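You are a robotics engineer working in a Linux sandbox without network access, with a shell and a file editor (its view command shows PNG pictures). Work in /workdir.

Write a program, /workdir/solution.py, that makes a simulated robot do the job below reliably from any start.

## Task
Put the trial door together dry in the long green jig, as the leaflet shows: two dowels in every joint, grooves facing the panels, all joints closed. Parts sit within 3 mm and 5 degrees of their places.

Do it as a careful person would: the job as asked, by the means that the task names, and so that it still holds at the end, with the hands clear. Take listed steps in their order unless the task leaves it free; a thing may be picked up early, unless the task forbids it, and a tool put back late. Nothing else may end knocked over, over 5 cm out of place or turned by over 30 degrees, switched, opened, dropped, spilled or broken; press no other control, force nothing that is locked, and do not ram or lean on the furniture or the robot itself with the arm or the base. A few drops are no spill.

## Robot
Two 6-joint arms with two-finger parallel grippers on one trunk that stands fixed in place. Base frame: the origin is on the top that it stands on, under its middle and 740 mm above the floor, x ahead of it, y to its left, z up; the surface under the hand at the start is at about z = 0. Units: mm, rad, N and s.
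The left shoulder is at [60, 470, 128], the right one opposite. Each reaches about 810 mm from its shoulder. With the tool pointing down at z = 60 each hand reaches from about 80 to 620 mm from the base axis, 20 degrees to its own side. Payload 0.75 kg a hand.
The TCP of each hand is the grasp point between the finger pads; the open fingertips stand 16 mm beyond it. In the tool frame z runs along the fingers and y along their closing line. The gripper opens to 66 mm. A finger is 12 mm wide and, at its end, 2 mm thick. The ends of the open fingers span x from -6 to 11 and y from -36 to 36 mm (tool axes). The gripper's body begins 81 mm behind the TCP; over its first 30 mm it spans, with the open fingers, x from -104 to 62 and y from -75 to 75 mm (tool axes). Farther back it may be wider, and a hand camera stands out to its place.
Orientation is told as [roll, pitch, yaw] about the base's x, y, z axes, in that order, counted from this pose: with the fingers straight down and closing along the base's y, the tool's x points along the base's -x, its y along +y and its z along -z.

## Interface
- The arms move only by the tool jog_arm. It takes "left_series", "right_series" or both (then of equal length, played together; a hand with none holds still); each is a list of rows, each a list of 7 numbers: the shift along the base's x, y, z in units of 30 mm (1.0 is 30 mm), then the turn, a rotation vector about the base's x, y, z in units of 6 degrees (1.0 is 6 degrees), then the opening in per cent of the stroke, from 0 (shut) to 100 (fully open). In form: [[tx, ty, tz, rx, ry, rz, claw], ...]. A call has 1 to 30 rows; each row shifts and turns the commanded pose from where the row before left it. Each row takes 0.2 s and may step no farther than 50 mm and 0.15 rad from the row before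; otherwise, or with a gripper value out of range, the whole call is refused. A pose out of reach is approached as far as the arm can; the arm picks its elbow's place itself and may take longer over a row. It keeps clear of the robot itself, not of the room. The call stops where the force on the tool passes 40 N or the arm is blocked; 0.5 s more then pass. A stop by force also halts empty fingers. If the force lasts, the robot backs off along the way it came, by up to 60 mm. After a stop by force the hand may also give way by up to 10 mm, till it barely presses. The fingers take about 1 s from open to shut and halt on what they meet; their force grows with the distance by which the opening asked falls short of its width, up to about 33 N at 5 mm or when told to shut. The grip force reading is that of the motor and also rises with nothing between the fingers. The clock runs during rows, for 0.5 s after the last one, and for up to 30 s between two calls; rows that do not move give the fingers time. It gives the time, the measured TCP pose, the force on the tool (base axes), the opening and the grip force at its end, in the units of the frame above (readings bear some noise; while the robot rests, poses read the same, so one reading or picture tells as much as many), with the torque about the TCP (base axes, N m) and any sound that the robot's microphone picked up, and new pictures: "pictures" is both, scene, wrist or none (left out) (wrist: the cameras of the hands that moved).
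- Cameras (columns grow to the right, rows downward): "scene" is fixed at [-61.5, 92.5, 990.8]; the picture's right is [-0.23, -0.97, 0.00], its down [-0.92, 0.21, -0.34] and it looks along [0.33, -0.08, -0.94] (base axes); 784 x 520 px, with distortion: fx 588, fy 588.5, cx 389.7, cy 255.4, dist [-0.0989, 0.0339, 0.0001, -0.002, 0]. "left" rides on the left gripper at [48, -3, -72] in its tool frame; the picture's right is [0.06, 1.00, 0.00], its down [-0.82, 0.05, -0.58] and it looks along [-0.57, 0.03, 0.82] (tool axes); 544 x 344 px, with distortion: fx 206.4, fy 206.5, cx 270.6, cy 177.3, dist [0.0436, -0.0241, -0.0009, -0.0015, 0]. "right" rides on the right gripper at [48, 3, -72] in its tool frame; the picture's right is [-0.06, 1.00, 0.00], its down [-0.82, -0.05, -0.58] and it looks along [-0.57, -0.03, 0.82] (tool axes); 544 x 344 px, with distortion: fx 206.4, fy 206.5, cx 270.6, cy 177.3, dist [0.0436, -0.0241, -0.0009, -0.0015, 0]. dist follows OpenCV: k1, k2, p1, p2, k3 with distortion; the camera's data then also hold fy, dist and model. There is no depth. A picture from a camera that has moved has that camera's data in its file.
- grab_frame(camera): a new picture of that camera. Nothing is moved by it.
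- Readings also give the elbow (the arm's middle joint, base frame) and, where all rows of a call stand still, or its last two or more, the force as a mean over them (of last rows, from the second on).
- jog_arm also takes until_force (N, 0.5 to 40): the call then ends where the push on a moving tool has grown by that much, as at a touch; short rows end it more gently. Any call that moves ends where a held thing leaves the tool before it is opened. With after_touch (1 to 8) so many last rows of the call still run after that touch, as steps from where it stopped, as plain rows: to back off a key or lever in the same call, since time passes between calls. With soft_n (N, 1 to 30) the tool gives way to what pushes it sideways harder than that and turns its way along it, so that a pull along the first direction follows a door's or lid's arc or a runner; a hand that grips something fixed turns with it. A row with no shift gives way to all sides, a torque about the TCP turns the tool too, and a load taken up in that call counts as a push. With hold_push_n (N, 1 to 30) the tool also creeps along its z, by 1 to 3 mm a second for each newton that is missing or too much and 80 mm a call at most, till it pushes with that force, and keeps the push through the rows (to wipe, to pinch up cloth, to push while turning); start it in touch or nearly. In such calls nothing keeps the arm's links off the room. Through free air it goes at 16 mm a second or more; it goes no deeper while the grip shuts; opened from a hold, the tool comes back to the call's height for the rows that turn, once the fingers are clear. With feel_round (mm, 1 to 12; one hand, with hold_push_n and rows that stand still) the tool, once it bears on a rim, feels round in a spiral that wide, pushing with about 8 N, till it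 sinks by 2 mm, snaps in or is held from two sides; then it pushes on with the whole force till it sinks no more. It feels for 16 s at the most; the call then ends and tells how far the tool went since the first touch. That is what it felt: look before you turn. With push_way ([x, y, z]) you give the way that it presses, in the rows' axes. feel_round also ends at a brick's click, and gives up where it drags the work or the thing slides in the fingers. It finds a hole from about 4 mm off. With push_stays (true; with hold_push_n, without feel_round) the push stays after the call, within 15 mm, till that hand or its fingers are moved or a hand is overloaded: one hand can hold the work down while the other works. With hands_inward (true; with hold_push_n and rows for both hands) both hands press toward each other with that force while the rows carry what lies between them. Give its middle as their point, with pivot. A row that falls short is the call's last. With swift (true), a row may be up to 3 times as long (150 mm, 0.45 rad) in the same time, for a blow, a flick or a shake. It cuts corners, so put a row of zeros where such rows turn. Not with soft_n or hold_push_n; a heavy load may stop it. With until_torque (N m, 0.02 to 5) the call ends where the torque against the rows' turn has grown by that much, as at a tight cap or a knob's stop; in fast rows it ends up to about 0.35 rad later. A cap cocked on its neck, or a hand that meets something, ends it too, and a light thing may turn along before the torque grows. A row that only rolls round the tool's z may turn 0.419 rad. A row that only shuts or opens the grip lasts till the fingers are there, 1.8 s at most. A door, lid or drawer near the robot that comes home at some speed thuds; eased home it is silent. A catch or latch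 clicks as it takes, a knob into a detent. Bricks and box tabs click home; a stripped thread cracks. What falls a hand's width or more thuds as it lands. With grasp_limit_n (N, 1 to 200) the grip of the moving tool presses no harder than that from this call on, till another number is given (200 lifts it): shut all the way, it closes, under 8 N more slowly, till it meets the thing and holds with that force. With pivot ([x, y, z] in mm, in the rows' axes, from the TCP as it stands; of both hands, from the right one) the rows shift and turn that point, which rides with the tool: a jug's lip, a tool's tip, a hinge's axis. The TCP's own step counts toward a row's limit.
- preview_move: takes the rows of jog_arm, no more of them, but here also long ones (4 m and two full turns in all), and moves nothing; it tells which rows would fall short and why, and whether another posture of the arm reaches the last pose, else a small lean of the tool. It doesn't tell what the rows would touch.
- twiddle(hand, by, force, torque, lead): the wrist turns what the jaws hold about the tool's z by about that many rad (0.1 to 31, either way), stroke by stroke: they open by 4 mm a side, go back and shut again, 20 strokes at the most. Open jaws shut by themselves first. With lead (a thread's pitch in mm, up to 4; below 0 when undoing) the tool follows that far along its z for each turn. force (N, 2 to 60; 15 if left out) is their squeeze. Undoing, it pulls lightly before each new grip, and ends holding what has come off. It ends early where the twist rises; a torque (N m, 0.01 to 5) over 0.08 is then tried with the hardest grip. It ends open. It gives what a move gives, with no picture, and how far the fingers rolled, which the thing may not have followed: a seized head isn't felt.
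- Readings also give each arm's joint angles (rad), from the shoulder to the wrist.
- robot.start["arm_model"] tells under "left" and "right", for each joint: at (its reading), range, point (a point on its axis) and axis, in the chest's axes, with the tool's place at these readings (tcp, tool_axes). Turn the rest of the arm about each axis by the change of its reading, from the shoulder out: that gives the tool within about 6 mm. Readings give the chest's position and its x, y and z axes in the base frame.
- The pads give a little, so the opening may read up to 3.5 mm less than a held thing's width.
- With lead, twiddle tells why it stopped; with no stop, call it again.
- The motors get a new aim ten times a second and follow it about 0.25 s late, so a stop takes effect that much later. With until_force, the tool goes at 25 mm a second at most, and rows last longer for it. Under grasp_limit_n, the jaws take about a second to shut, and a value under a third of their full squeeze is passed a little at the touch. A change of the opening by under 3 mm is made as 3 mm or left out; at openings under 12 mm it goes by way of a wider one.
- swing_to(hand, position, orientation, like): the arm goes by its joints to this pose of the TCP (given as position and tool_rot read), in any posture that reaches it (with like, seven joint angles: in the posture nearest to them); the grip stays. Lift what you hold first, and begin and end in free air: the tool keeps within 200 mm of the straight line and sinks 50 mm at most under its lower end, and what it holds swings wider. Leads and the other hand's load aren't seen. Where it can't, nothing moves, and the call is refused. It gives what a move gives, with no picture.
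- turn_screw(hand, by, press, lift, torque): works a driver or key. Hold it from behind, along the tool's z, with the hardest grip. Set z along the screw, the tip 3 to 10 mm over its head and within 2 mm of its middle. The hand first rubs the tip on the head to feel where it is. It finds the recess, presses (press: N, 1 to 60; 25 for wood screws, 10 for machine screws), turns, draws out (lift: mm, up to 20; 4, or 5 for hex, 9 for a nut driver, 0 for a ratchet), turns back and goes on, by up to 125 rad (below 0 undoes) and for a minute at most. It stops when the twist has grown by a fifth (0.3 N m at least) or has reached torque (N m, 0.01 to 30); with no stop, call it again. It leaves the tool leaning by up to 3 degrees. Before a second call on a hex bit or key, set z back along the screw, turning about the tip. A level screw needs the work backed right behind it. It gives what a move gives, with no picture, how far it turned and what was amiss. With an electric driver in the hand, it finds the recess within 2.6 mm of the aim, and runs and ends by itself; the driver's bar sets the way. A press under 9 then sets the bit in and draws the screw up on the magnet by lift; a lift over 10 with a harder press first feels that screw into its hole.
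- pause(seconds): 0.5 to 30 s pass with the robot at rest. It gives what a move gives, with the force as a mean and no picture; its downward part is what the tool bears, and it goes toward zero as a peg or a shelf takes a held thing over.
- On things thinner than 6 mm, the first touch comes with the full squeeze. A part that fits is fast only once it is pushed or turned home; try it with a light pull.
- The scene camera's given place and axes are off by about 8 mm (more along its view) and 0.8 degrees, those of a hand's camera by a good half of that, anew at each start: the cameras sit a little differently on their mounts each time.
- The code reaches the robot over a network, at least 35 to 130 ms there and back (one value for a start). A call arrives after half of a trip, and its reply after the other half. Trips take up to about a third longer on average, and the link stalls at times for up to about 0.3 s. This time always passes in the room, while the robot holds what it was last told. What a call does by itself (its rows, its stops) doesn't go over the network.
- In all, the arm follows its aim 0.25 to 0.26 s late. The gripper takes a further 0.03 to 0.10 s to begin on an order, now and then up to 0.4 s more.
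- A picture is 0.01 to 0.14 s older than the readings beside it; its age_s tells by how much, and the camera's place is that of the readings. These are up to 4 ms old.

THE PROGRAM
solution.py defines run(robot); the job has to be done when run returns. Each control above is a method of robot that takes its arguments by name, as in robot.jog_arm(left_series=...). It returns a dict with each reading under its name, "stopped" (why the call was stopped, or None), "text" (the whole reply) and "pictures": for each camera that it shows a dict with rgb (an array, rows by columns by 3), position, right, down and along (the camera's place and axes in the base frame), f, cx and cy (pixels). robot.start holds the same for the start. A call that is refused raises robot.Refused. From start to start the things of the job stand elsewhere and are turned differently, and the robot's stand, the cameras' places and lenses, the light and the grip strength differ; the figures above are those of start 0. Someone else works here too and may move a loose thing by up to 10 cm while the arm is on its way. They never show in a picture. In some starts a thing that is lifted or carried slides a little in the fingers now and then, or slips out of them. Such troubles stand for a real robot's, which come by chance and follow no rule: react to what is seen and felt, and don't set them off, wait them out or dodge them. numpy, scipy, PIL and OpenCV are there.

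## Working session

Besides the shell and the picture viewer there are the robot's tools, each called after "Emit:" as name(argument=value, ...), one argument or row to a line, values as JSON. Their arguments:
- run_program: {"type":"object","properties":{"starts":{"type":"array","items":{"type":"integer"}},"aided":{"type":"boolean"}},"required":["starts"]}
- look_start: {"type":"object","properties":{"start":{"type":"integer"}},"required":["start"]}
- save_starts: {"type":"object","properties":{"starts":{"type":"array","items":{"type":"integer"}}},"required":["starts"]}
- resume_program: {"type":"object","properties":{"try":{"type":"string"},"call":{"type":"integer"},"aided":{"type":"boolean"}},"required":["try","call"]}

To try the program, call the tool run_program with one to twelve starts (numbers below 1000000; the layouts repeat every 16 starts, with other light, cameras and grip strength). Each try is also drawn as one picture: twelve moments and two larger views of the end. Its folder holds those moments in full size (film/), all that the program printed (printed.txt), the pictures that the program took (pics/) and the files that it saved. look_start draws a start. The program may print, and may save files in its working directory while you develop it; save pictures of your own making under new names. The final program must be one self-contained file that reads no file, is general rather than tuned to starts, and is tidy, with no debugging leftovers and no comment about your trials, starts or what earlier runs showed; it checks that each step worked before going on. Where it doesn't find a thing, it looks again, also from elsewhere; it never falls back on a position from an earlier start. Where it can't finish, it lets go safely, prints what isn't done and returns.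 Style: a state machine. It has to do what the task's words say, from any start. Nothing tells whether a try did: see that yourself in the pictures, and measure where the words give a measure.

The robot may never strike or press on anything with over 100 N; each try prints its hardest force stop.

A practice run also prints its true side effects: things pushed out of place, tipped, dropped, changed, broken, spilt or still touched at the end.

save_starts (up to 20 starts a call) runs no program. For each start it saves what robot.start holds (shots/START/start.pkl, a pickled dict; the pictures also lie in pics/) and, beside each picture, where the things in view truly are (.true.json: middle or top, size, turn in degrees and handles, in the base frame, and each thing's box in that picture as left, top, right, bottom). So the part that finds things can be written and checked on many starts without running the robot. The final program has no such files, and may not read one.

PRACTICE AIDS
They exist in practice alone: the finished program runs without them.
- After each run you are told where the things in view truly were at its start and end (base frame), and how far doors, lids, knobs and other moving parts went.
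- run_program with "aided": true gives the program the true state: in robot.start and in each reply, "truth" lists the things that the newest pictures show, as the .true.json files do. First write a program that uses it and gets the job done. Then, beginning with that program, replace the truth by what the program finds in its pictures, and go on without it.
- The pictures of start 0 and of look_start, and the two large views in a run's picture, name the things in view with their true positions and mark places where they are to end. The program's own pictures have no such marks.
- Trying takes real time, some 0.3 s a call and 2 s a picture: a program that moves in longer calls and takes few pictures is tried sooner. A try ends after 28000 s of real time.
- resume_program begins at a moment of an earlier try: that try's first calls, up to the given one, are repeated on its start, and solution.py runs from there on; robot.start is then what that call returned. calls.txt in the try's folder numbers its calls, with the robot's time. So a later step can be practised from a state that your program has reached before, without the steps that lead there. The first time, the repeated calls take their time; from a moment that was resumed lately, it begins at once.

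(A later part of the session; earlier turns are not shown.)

View /workdir/pics/a.png

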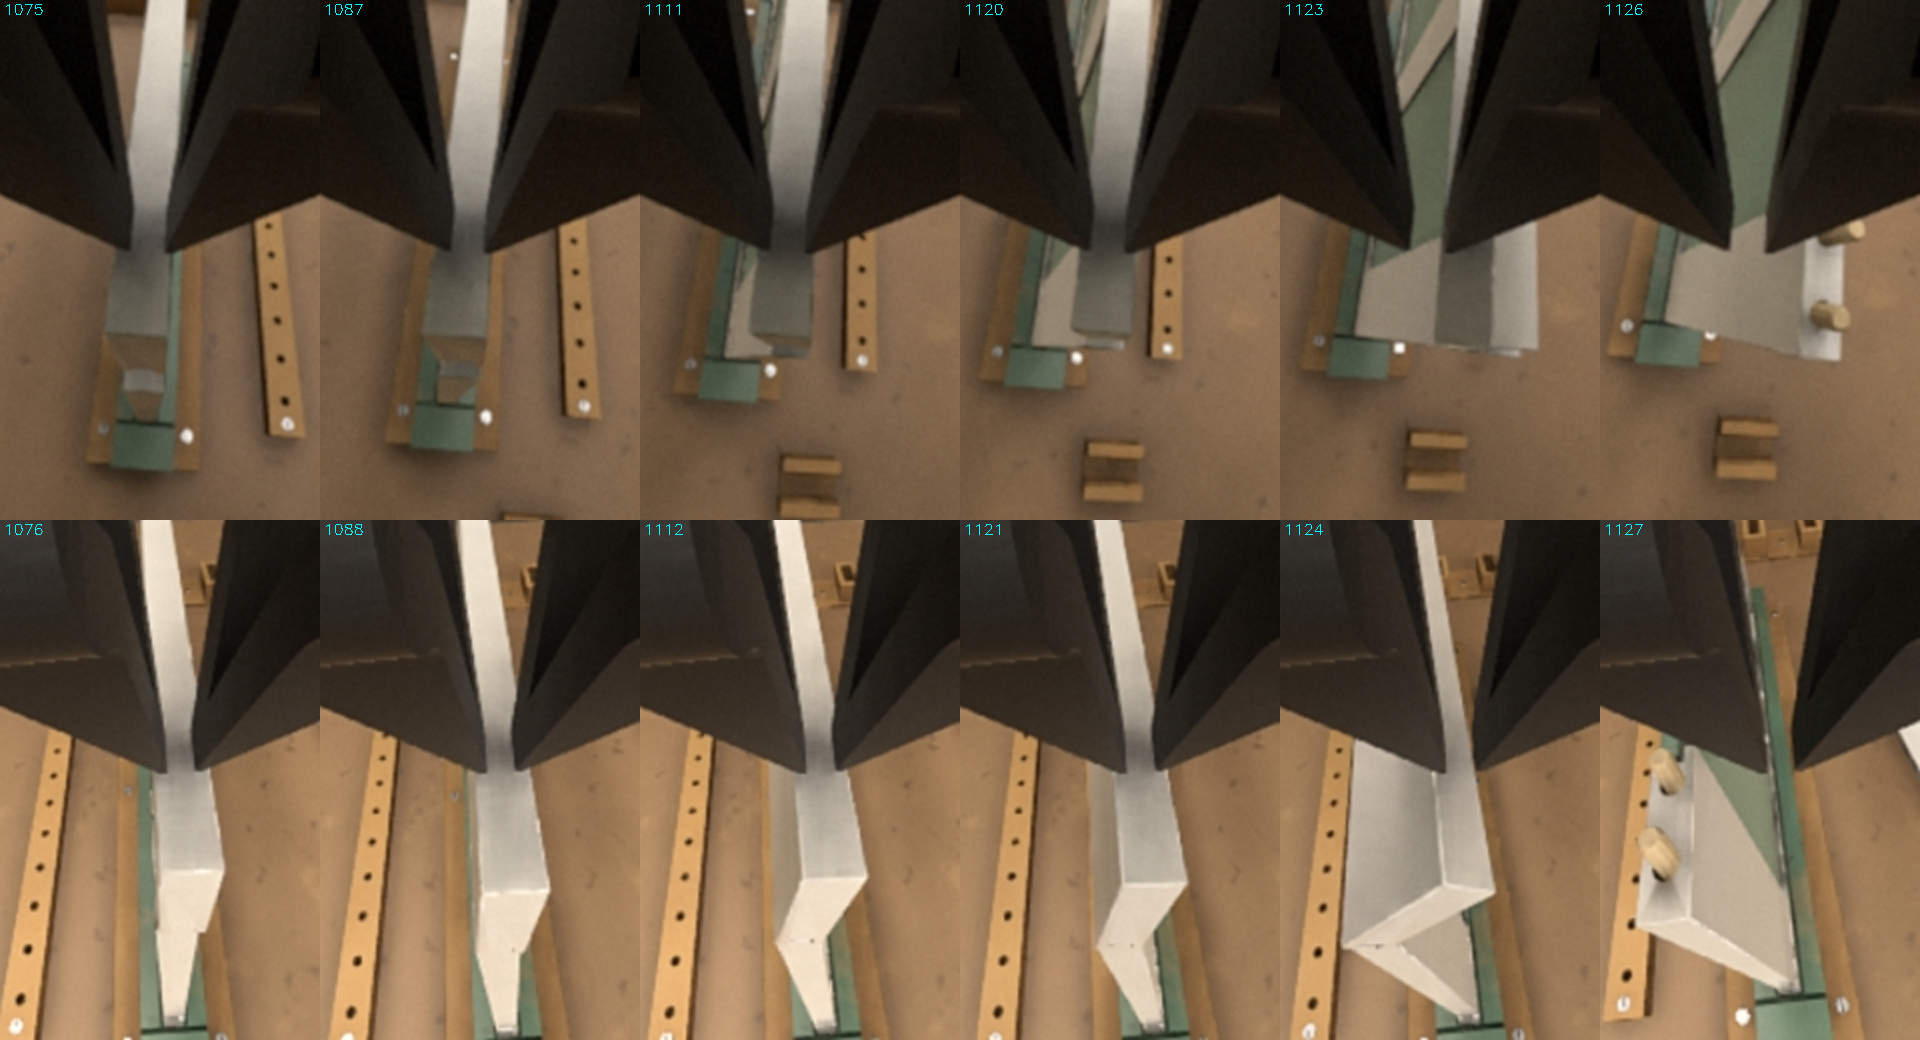

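View /workdir/pics/b.png

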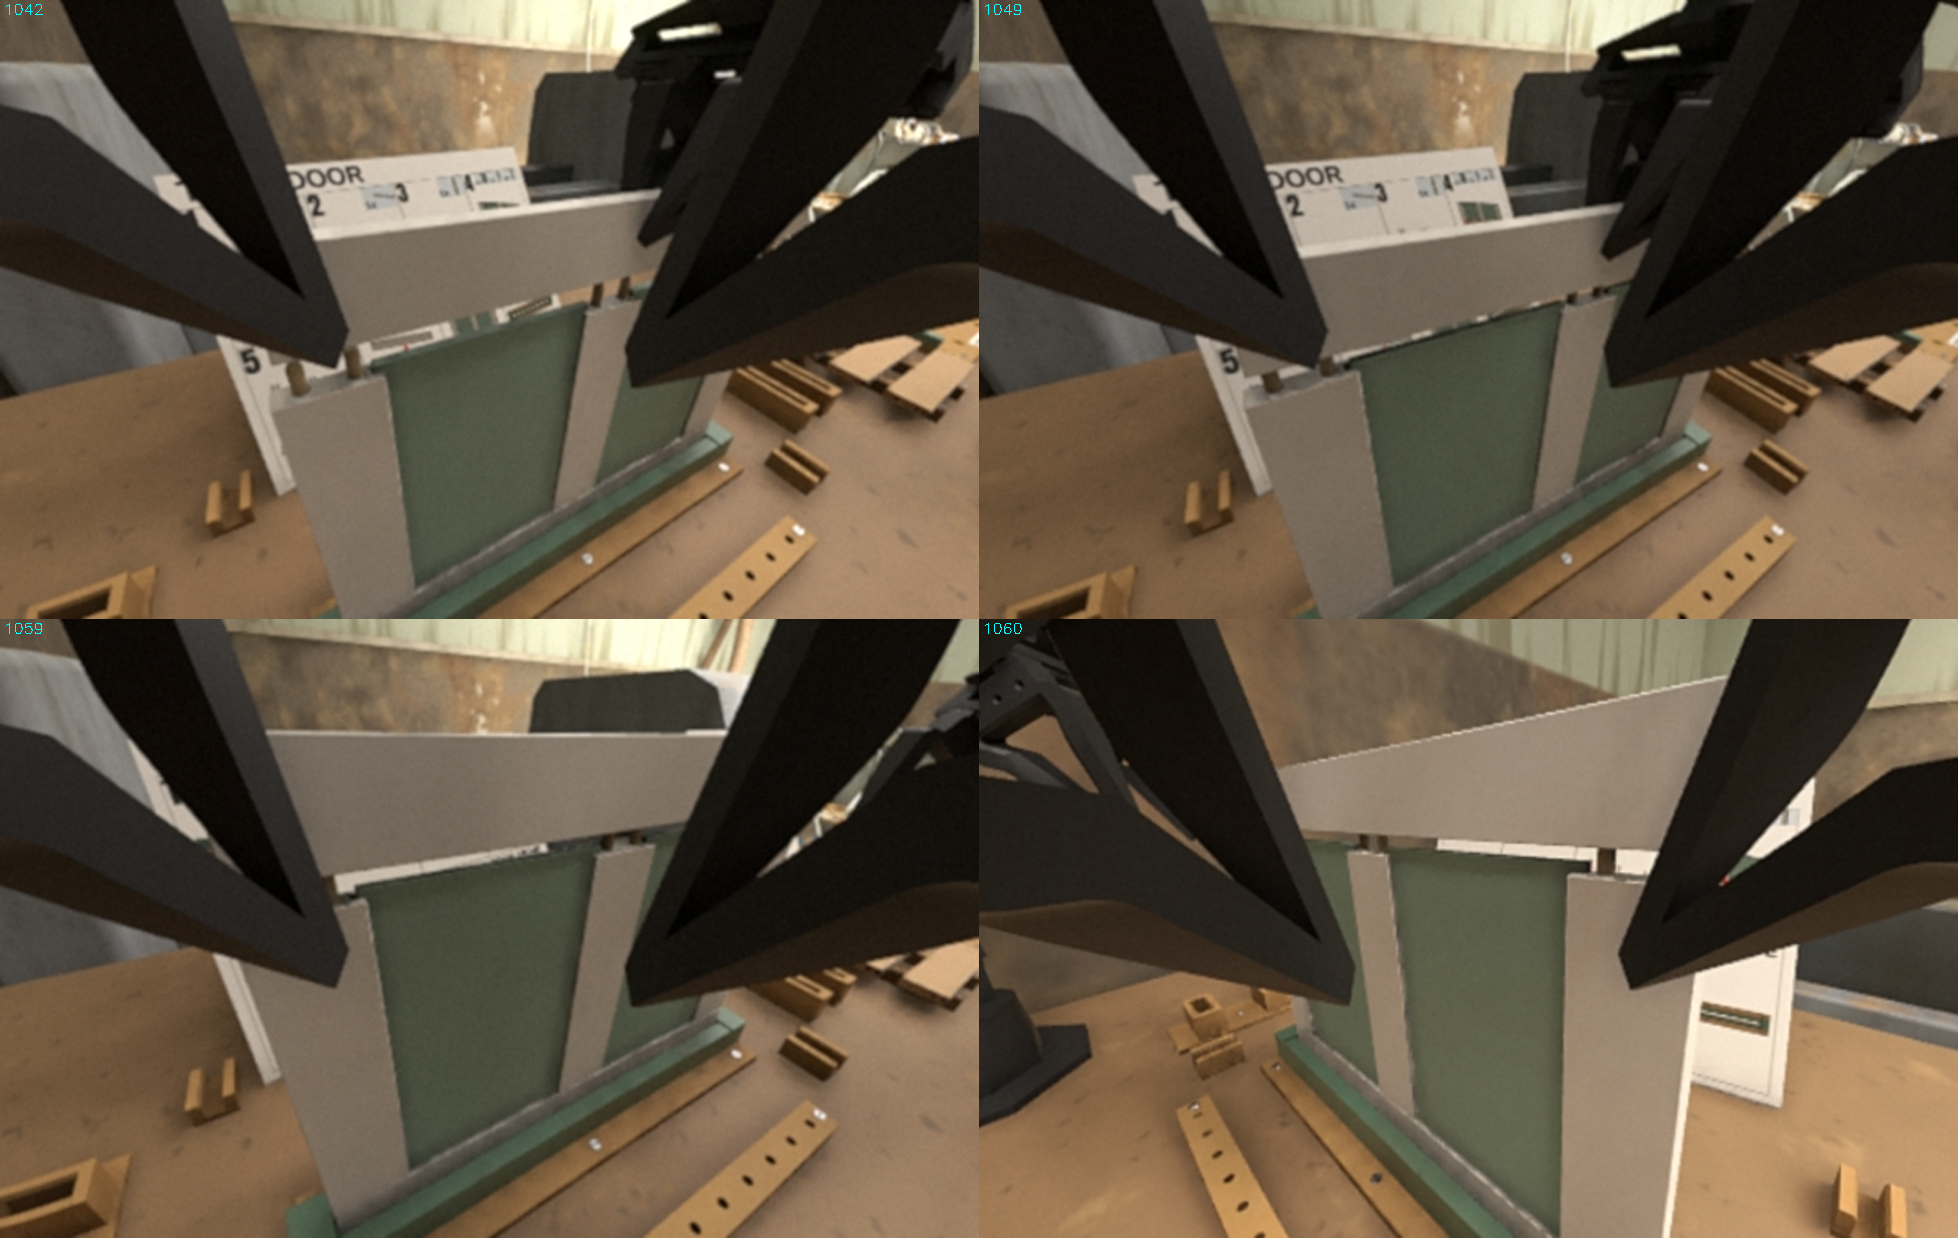

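```bash
cd /workdir && wc -l src/*.py
```

```text
  163 src/a_core.py
  161 src/b_shapes.py
  384 src/c_vision.py
  122 src/d_find.py
  279 src/e_motion.py
  757 src/f_job.py
 1866 total
```

```bash
cd /workdir && cat src/a_core.py src/b_shapes.py
```

```text
"""Dry assembly of the trial door: two rails, three uprights, two panels and twelve dowels.

The shapes of the parts are known; their places are found in pictures.  One Kalman filter holds
the poses of all things together with the errors of the arms' joints and of the cameras' mounts,
and every picture refines it by the edges that it shows.  A state machine works down the leaflet.
Units are mm and rad.  Poses are 4 x 4 matrices in the base frame.
"""
from collections import Counter
from itertools import product, takewhile

import cv2
import numpy as np
from numpy.linalg import inv, norm
from scipy.spatial.distance import cdist
from scipy.spatial.transform import Rotation

# ---------------------------------------------------------------------------------- geometry

X, Y, Z = np.eye(3)
DEG = np.pi / 180


def rot(vector):
    return cv2.Rodrigues(np.asarray(vector, float))[0]


def rotvec(matrix):
    return Rotation.from_matrix(matrix[:3, :3]).as_rotvec()


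def pose(position=(0, 0, 0), rotation=np.eye(3)):
    T = np.eye(4)
    T[:3, :3], T[:3, 3] = rotation, position
    return T


def turn(vector, about=(0, 0, 0)):
    return pose(about - rot(vector) @ about, rot(vector))


def apply(T, points):
    return points @ T[:3, :3].T + T[:3, 3]


def adjoint(T):
    """Takes a small shift and turn from T's own axes into those that T is given in."""
    A = np.kron(np.eye(2), T[:3, :3])
    A[:3, 3:] = np.cross(T[:3, 3], T[:3, :3].T).T
    return A


def difference(goal, now):
    """The shift and the turn, in base axes, that lead from one pose to another."""
    return np.r_[goal[:3, 3] - now[:3, 3], rotvec(goal[:3, :3] @ now[:3, :3].T)]


def span(a, b):
    """How far apart two poses are, a turn being counted by the way that the wrist goes."""
    cosine = ((a[:3, :3] * b[:3, :3]).sum() - 1) / 2
    return max(norm(a[:3, 3] - b[:3, 3]), 220 * np.arccos(np.clip(cosine, -1, 1)))


def shifted(T, d):
    """The pose that has this difference from another."""
    return pose(T[:3, 3] + d[:3], rot(d[3:]) @ T[:3, :3])


def straight(start, goal, step):
    """Poses along the straight way to a goal, at most a step apart."""
    count = int(span(goal, start) / step) + 1
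    return [shifted(start, difference(goal, start) * (k + 1) / count) for k in range(count)]


def unit(v):
    return v / (norm(v, axis=-1, keepdims=True) + 1e-12)


def box_distance(points, half):
    """How far points lie outside a box round the origin; below zero inside it."""
    outside = np.abs(points) - half
    return norm(np.maximum(outside, 0), axis=-1) + np.minimum(outside.max(-1), 0)


def raised(T, height):
    return pose(height * Z) @ T


HALF_TURN = turn(Z * np.pi)

# -------------------------------------------------------------------------------- kinematics

SIDE = {"left": 1, "right": -1}
OTHER = {"left": "right", "right": "left"}
TOOL_DOWN = np.diag([-1.0, 1.0, -1.0])
UPPER_ARM, FOREARM, HAND = np.array([60.0, 0, 300]), 300.0, 199.7


def shoulder(hand):
    return np.array([60.0, 470 * SIDE[hand], 128])


def forward(hand, q):
    """The tool's pose, and for each of the six joints the twist of its axis (as columns)."""
    roll = -SIDE[hand] * Z
    links = (0 * Z, UPPER_ARM, FOREARM * Z, 0 * Z, 0 * Z, HAND * Z)
    point, R, points, axes = shoulder(hand), np.eye(3), [], []
    for axis, angle, link in zip((roll, Y, Y, roll, Y, roll), q, links):
        points.append(point)
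        axes.append(R @ axis)
        R = R @ rot(axis * angle)
        point = point + R @ link
    return pose(point, R), np.c_[np.cross(points, axes), axes].T


def effects(hand, q, point):
    """The shift of a point that rides with the tool, and the turn, that each joint gives (as columns)."""
    tool, axes = forward(hand, q)
    return adjoint(pose(-apply(tool, point))) @ axes


def inverse(hand, T):
    """Joint angles for a tool pose, elbow up; the arm is stretched toward what it cannot reach."""
    sign, upper = -SIDE[hand], norm(UPPER_ARM)
    wrist = T[:3, 3] - HAND * T[:3, 2] - shoulder(hand)
    bend = np.arccos(np.clip((wrist @ wrist - upper**2 - FOREARM**2) / (2 * upper * FOREARM), -1, 1))
    waist = np.arctan2(wrist[1], wrist[0])
    lean = np.arctan2(norm(wrist[:2]), wrist[2])
    lean -= np.arctan2(FOREARM * np.sin(bend), upper + FOREARM * np.cos(bend))
    crank = np.arctan2(UPPER_ARM[0], UPPER_ARM[2])
    R = (rot(Z * waist) @ rot(Y * (lean + bend))).T @ T[:3, :3]
    return np.array([sign * waist, lean - crank, bend + crank, sign * np.arctan2(R[1, 2], R[0, 2]),
                     np.arccos(np.clip(R[2, 2], -1, 1)), sign * np.arctan2(R[2, 1], -R[2, 0])])


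def elbow(hand, q):
    return shoulder(hand) + rot(-SIDE[hand] * Z * q[0]) @ rot(Y * q[1]) @ UPPER_ARM


def comfortable(hand, q, spare=0.0):
    """Whether a posture has so many degrees of travel to spare, and its elbow keeps off the wall on the left."""
    low, high = np.array([(26, -120, 15, -165), (150, 120, 121, 165)])
    within = (q[2:] / DEG > low + spare) & (q[2:] / DEG < high - spare)
    return within.all() and elbow(hand, q)[1] < 502


def read_pose(reply, hand):
    tilt = Rotation.from_euler("xyz", reply[hand + "_tool_rot"]).as_matrix()
    return pose(reply[hand + "_position"], tilt @ TOOL_DOWN)


def read_posture(reply, hand):
    """The joint readings, refined by the finer reading of the tool's pose."""
    q = np.delete(reply[hand + "_joint angles"], 2)
    weight = np.repeat([1 / 150, 2.0], 3)
    J, off = effects(hand, q, 0 * Z) * weight[:, None], difference(read_pose(reply, hand), forward(hand, q)[0])
    return q + np.linalg.solve(J.T @ J + np.eye(6), J.T @ (weight * off))


def pointing(heading, tilt=0.0):
    """The tool's axes when its camera looks toward a heading and the fingers are tilted that way too."""
    return rot(Z * heading * DEG) @ rot(-Y * tilt * DEG) @ TOOL_DOWN


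# ------------------------------------------------------------------------------------ shapes
# A shape's origin is the middle of its underside: x is through the door, y along it and z up.

THICK, WIDE, GROOVE_DEEP = 12.0, 42.0, 5.0
RAIL_LONG, RAIL_HIGH, UPRIGHT_LONG = 346.0, 42.0, 180.0
PANEL_THICK, PANEL_WIDE, PANEL_HIGH = 5.0, 118.0, 189.0
DOWEL_THICK, DOWEL_LONG = 6.0, 35.0
JOINTS, HOLES = (152.0, 0.0, -152.0), (10.0, -10.0)
RAIL_BORE, UPRIGHT_BORE = 15.0, 21.0
JIG_PLATE, JIG_FLOOR, JIG_TOP = 9.0, 12.0, 36.0
HOLDER_FLOOR, HOLDER_TOP = 5.0, 36.0
RACK_TOP, RACK_FLOOR, RACK_PITCH = 20.0, 8.0, 28.0

BENCH, WOOD, GREEN, WHITE, GREY, SAGE, HOLE, BEECH, VAGUE, BACKDROP = range(10)
COLOURS = np.array([(165, 125, 95), (195, 142, 80), (110, 150, 115), (240, 232, 222), (160, 152, 145),
                    (145, 170, 130), (40, 30, 20), (230, 190, 140), (0, 0, 0), (165, 125, 95)], float)


def box(paint, x, y, z):
    """Each extent is a pair of limits, or one number for a half width about zero."""
    return np.array([np.sort(e) if np.ndim(e) else (-e, e) for e in (x, y, z)], float).T, paint


def hole(y, z):
    return y, z - 0.05, z + 0.05, DOWEL_THICK / 2, HOLE


class Shape:
    """Boxes and upright cylinders (y, bottom, top, radius, paint), with points along their edges."""

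    def __init__(self, paint, boxes=(), pegs=()):
        self.paint, self.boxes, self.pegs = paint, list(boxes), list(pegs)
        limits = [b for b, _ in boxes] + [box(0, r, (y - r, y + r), (a, b))[0] for y, a, b, r, _ in pegs]
        self.limits = np.array([np.min(limits, (0, 1)), np.max(limits, (0, 1))])
        self.size = self.limits[1] - self.limits[0]
        self.footprint = np.ptp([b for b, p in boxes if p == paint] or limits, (0, 1))[:2]
        self.corners = np.stack(np.meshgrid(*self.limits.T), -1).reshape(-1, 3)
        points, ways = [], []
        for (low, high), _ in boxes:
            for axis in range(3):
                count = int((high - low)[axis] / 1.5)
                for u, v in ((0, 0), (0, 1), (1, 0), (1, 1)):
                    share = np.c_[(np.arange(count) + 0.5) / max(count, 1), np.full((count, 2), (u, v))]
                    points.append(low + np.roll(share, axis, 1) * (high - low))
                    ways.append(np.tile(np.eye(3)[axis], (count, 1)))
        ring = np.array([rot(Z * a) @ X for a in np.arange(24) * 15 * DEG])
        for y, _, top, radius, colour in pegs:
            if colour == HOLE:
                points.append(ring * radius + (0, y, top))
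                ways.append(np.cross(Z, ring))
        self.points = np.vstack(points + [np.zeros((0, 3))])
        self.ways = np.vstack(ways + [np.zeros((0, 3))])

    def distance(self, points):
        return box_distance(points - self.limits.mean(0), self.size / 2)

    def edges(self, eye):
        """Points on the edges and their directions; a dowel's outline depends on the eye's place."""
        points, ways = [self.points], [self.ways]
        for y, bottom, top, radius, colour in self.pegs:
            if colour == HOLE:
                continue
            toward = (eye - y * Y) * (1, 1, 0)
            half = np.arccos(min(radius / norm(toward), 1))
            heights = np.arange(bottom + 1, top - 0.5, 0.7)[:, None]
            for angle in (half, -half):
                points.append(y * Y + rot(Z * angle) @ unit(toward) * radius * 1.001 + heights * Z)
                ways.append(np.tile(Z, (len(heights), 1)))
            ring = np.array([rot(Z * a) @ unit(toward) for a in np.linspace(-1.2, 1.2, 9)])
            for level, sign in ((top, -1), (top, 1), (bottom, 1)):
                points.append(sign * ring * radius + (0, y, level))
                ways.append(np.cross(Z, ring))
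        return np.vstack(points), np.vstack(ways)

    def cast(self, eye, rays):
        """For each ray: how far along it the shape is hit, the paint there and the face's axis."""
        slope = 1 / np.where(np.abs(rays) < 1e-9, 1e-9, rays)
        depth, paint, face = np.full(len(rays), np.inf), np.zeros(len(rays), int), np.zeros(len(rays), int)

        def slabs(limits, rows):
            a, b = (limits[0] - eye) * slope[rows], (limits[1] - eye) * slope[rows]
            return np.minimum(a, b), np.maximum(a, b)

        def enter(near, far, colour):
            first = near.max(1)
            hit = (first < far.min(1)) & (first > 0) & (first < depth[rows])
            depth[rows[hit]], paint[rows[hit]], face[rows[hit]] = first[hit], colour, near.argmax(1)[hit]

        near, far = slabs(self.limits, slice(None))
        rows = np.flatnonzero(np.maximum(near.max(1), 0) < far.min(1))
        if len(rows):
            for limits, colour in self.boxes:
                enter(*slabs(limits, rows), colour)
            for y, bottom, top, radius, colour in self.pegs:
                near, far = slabs(np.array([bottom * Z, top * Z]), rows)
                flat, off = rays[rows, :2], eye[:2] - (0, y)
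                a, b = (flat**2).sum(1) + 1e-12, flat @ off
                root = np.sqrt(np.maximum(b * b - a * (off @ off - radius**2), 0))
                near[:, :2], far[:, :2] = ((-b - root) / a)[:, None], ((-b + root) / a)[:, None]
                enter(near, far, colour)
        return depth, paint, face


def rail_shape(groove_up):
    half, floor = RAIL_LONG / 2, RAIL_HIGH - GROOVE_DEEP
    cheeks = [box(WHITE, (3 * s, 6 * s), half, (0, RAIL_HIGH)) for s in (1, -1)]
    if not groove_up:
        return Shape(WHITE, cheeks + [box(WHITE, 3, half, (GROOVE_DEEP, RAIL_HIGH))])
    return Shape(WHITE, cheeks + [box(GREY, 3, half, (0, floor))],
                 [hole(y + dy, floor) for y in JOINTS for dy in HOLES])


def upright_shape(grooves):
    """A muntin has two grooves; a stile has one, on its +y side."""
    half = WIDE / 2
    core = (-half + GROOVE_DEEP * (grooves == 2), half - GROOVE_DEEP)
    cheeks = [box(WHITE, (3 * s, 6 * s), half, (0, UPRIGHT_LONG)) for s in (1, -1)]
    return Shape(WHITE, cheeks + [box(WHITE, 3, core, (0, UPRIGHT_LONG))],
                 [hole(y, UPRIGHT_LONG) for y in HOLES])


JIG = Shape(GREEN, [box(GREEN, 20.2, 200.2, (JIG_PLATE, JIG_TOP)), box(WOOD, 39.5, 200.2, (0, JIG_PLATE))]
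            + [box(VAGUE, x, y, (JIG_TOP, JIG_TOP + 0.1))
               for x, y in ((8.3, 175), (20, (174, 177.5)), (20, (-174, -177.5)))])
RACK = Shape(WOOD, [box(WOOD, 12, 175.5, (0, RACK_TOP))])
FULL_RACK = Shape(WOOD, RACK.boxes, [(RACK_PITCH * (i - 5.5), RACK_TOP, RACK_FLOOR + DOWEL_LONG - 0.7, DOWEL_THICK / 2,
                                      BEECH) for i in range(12)])
LOWER_RAIL, UPPER_RAIL = rail_shape(True), rail_shape(False)
STILE, MUNTIN = UPRIGHTS = upright_shape(1), upright_shape(2)
ANY_UPRIGHT = Shape(WHITE, [box(WHITE, THICK / 2, WIDE / 2, (0, UPRIGHT_LONG))], STILE.pegs)
PANEL = Shape(SAGE, [box(SAGE, PANEL_THICK / 2, PANEL_WIDE / 2, (0, PANEL_HIGH))])
DOWEL = Shape(BEECH, pegs=[(0, 0.7, DOWEL_LONG - 0.7, DOWEL_THICK / 2, BEECH)])

# The outline of the finger on the +y side as its camera sees it, from the pad's plane, in tool axes.
FINGER = np.array([(15.5, 14.6, -20), (8.2, 0.7, 16), (8.2, 0, 16), (-2, 0, 16), (-13.2, 3.1, -20)])
FINGERTIP = np.array([3.0, 0, 16])


def finger_outline(sign, opening):
    return (FINGER + Y * opening / 2) * (1, sign, 1)


# Rows of balls (centre and radius) that cover a finger and the rest of the hand, in tool axes.
FINGER_BALLS = np.vstack([np.linspace(*row) for row in (
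    ((1, 1.5, 13.5, 3), (-12, 13, -45, 11), 10), ((5, 1.5, 13.5, 3), (14, 13, -45, 11), 10),
    ((1, 9, -25, 8), (1, 14, -70, 13), 4), ((-12, 14, -65, 13), (14, 14, -65, 13), 2))])
HAND_BALLS = np.vstack([np.linspace(*row) for row in (
    ((-10, -65, -92, 13), (-10, 65, -92, 13), 9), ((10, -65, -92, 13), (10, 65, -92, 13), 9),
    ((53, 0, -81, 15), (25, 0, -100, 12), 3), ((-30, 0, -125, 34), (-80, 0, -128, 34), 3),
    ((0, 0, -125, 38), (0, 0, -HAND, 38), 4))])


def arm_balls(hand, q, opening):
    """Balls in the base frame that cover an arm."""
    tool, middle = forward(hand, q)[0], elbow(hand, q)
    finger = FINGER_BALLS + (0, opening / 2, 0, 0)
    balls = np.vstack([finger, finger * (1, -1, 1, 1), HAND_BALLS])
    balls[:, :3] = apply(tool, balls[:, :3])
    return np.vstack([balls, np.linspace(balls[-1], (*middle, 42), 9),
                      np.linspace((*middle, 50), (*shoulder(hand), 60), 6)])
```

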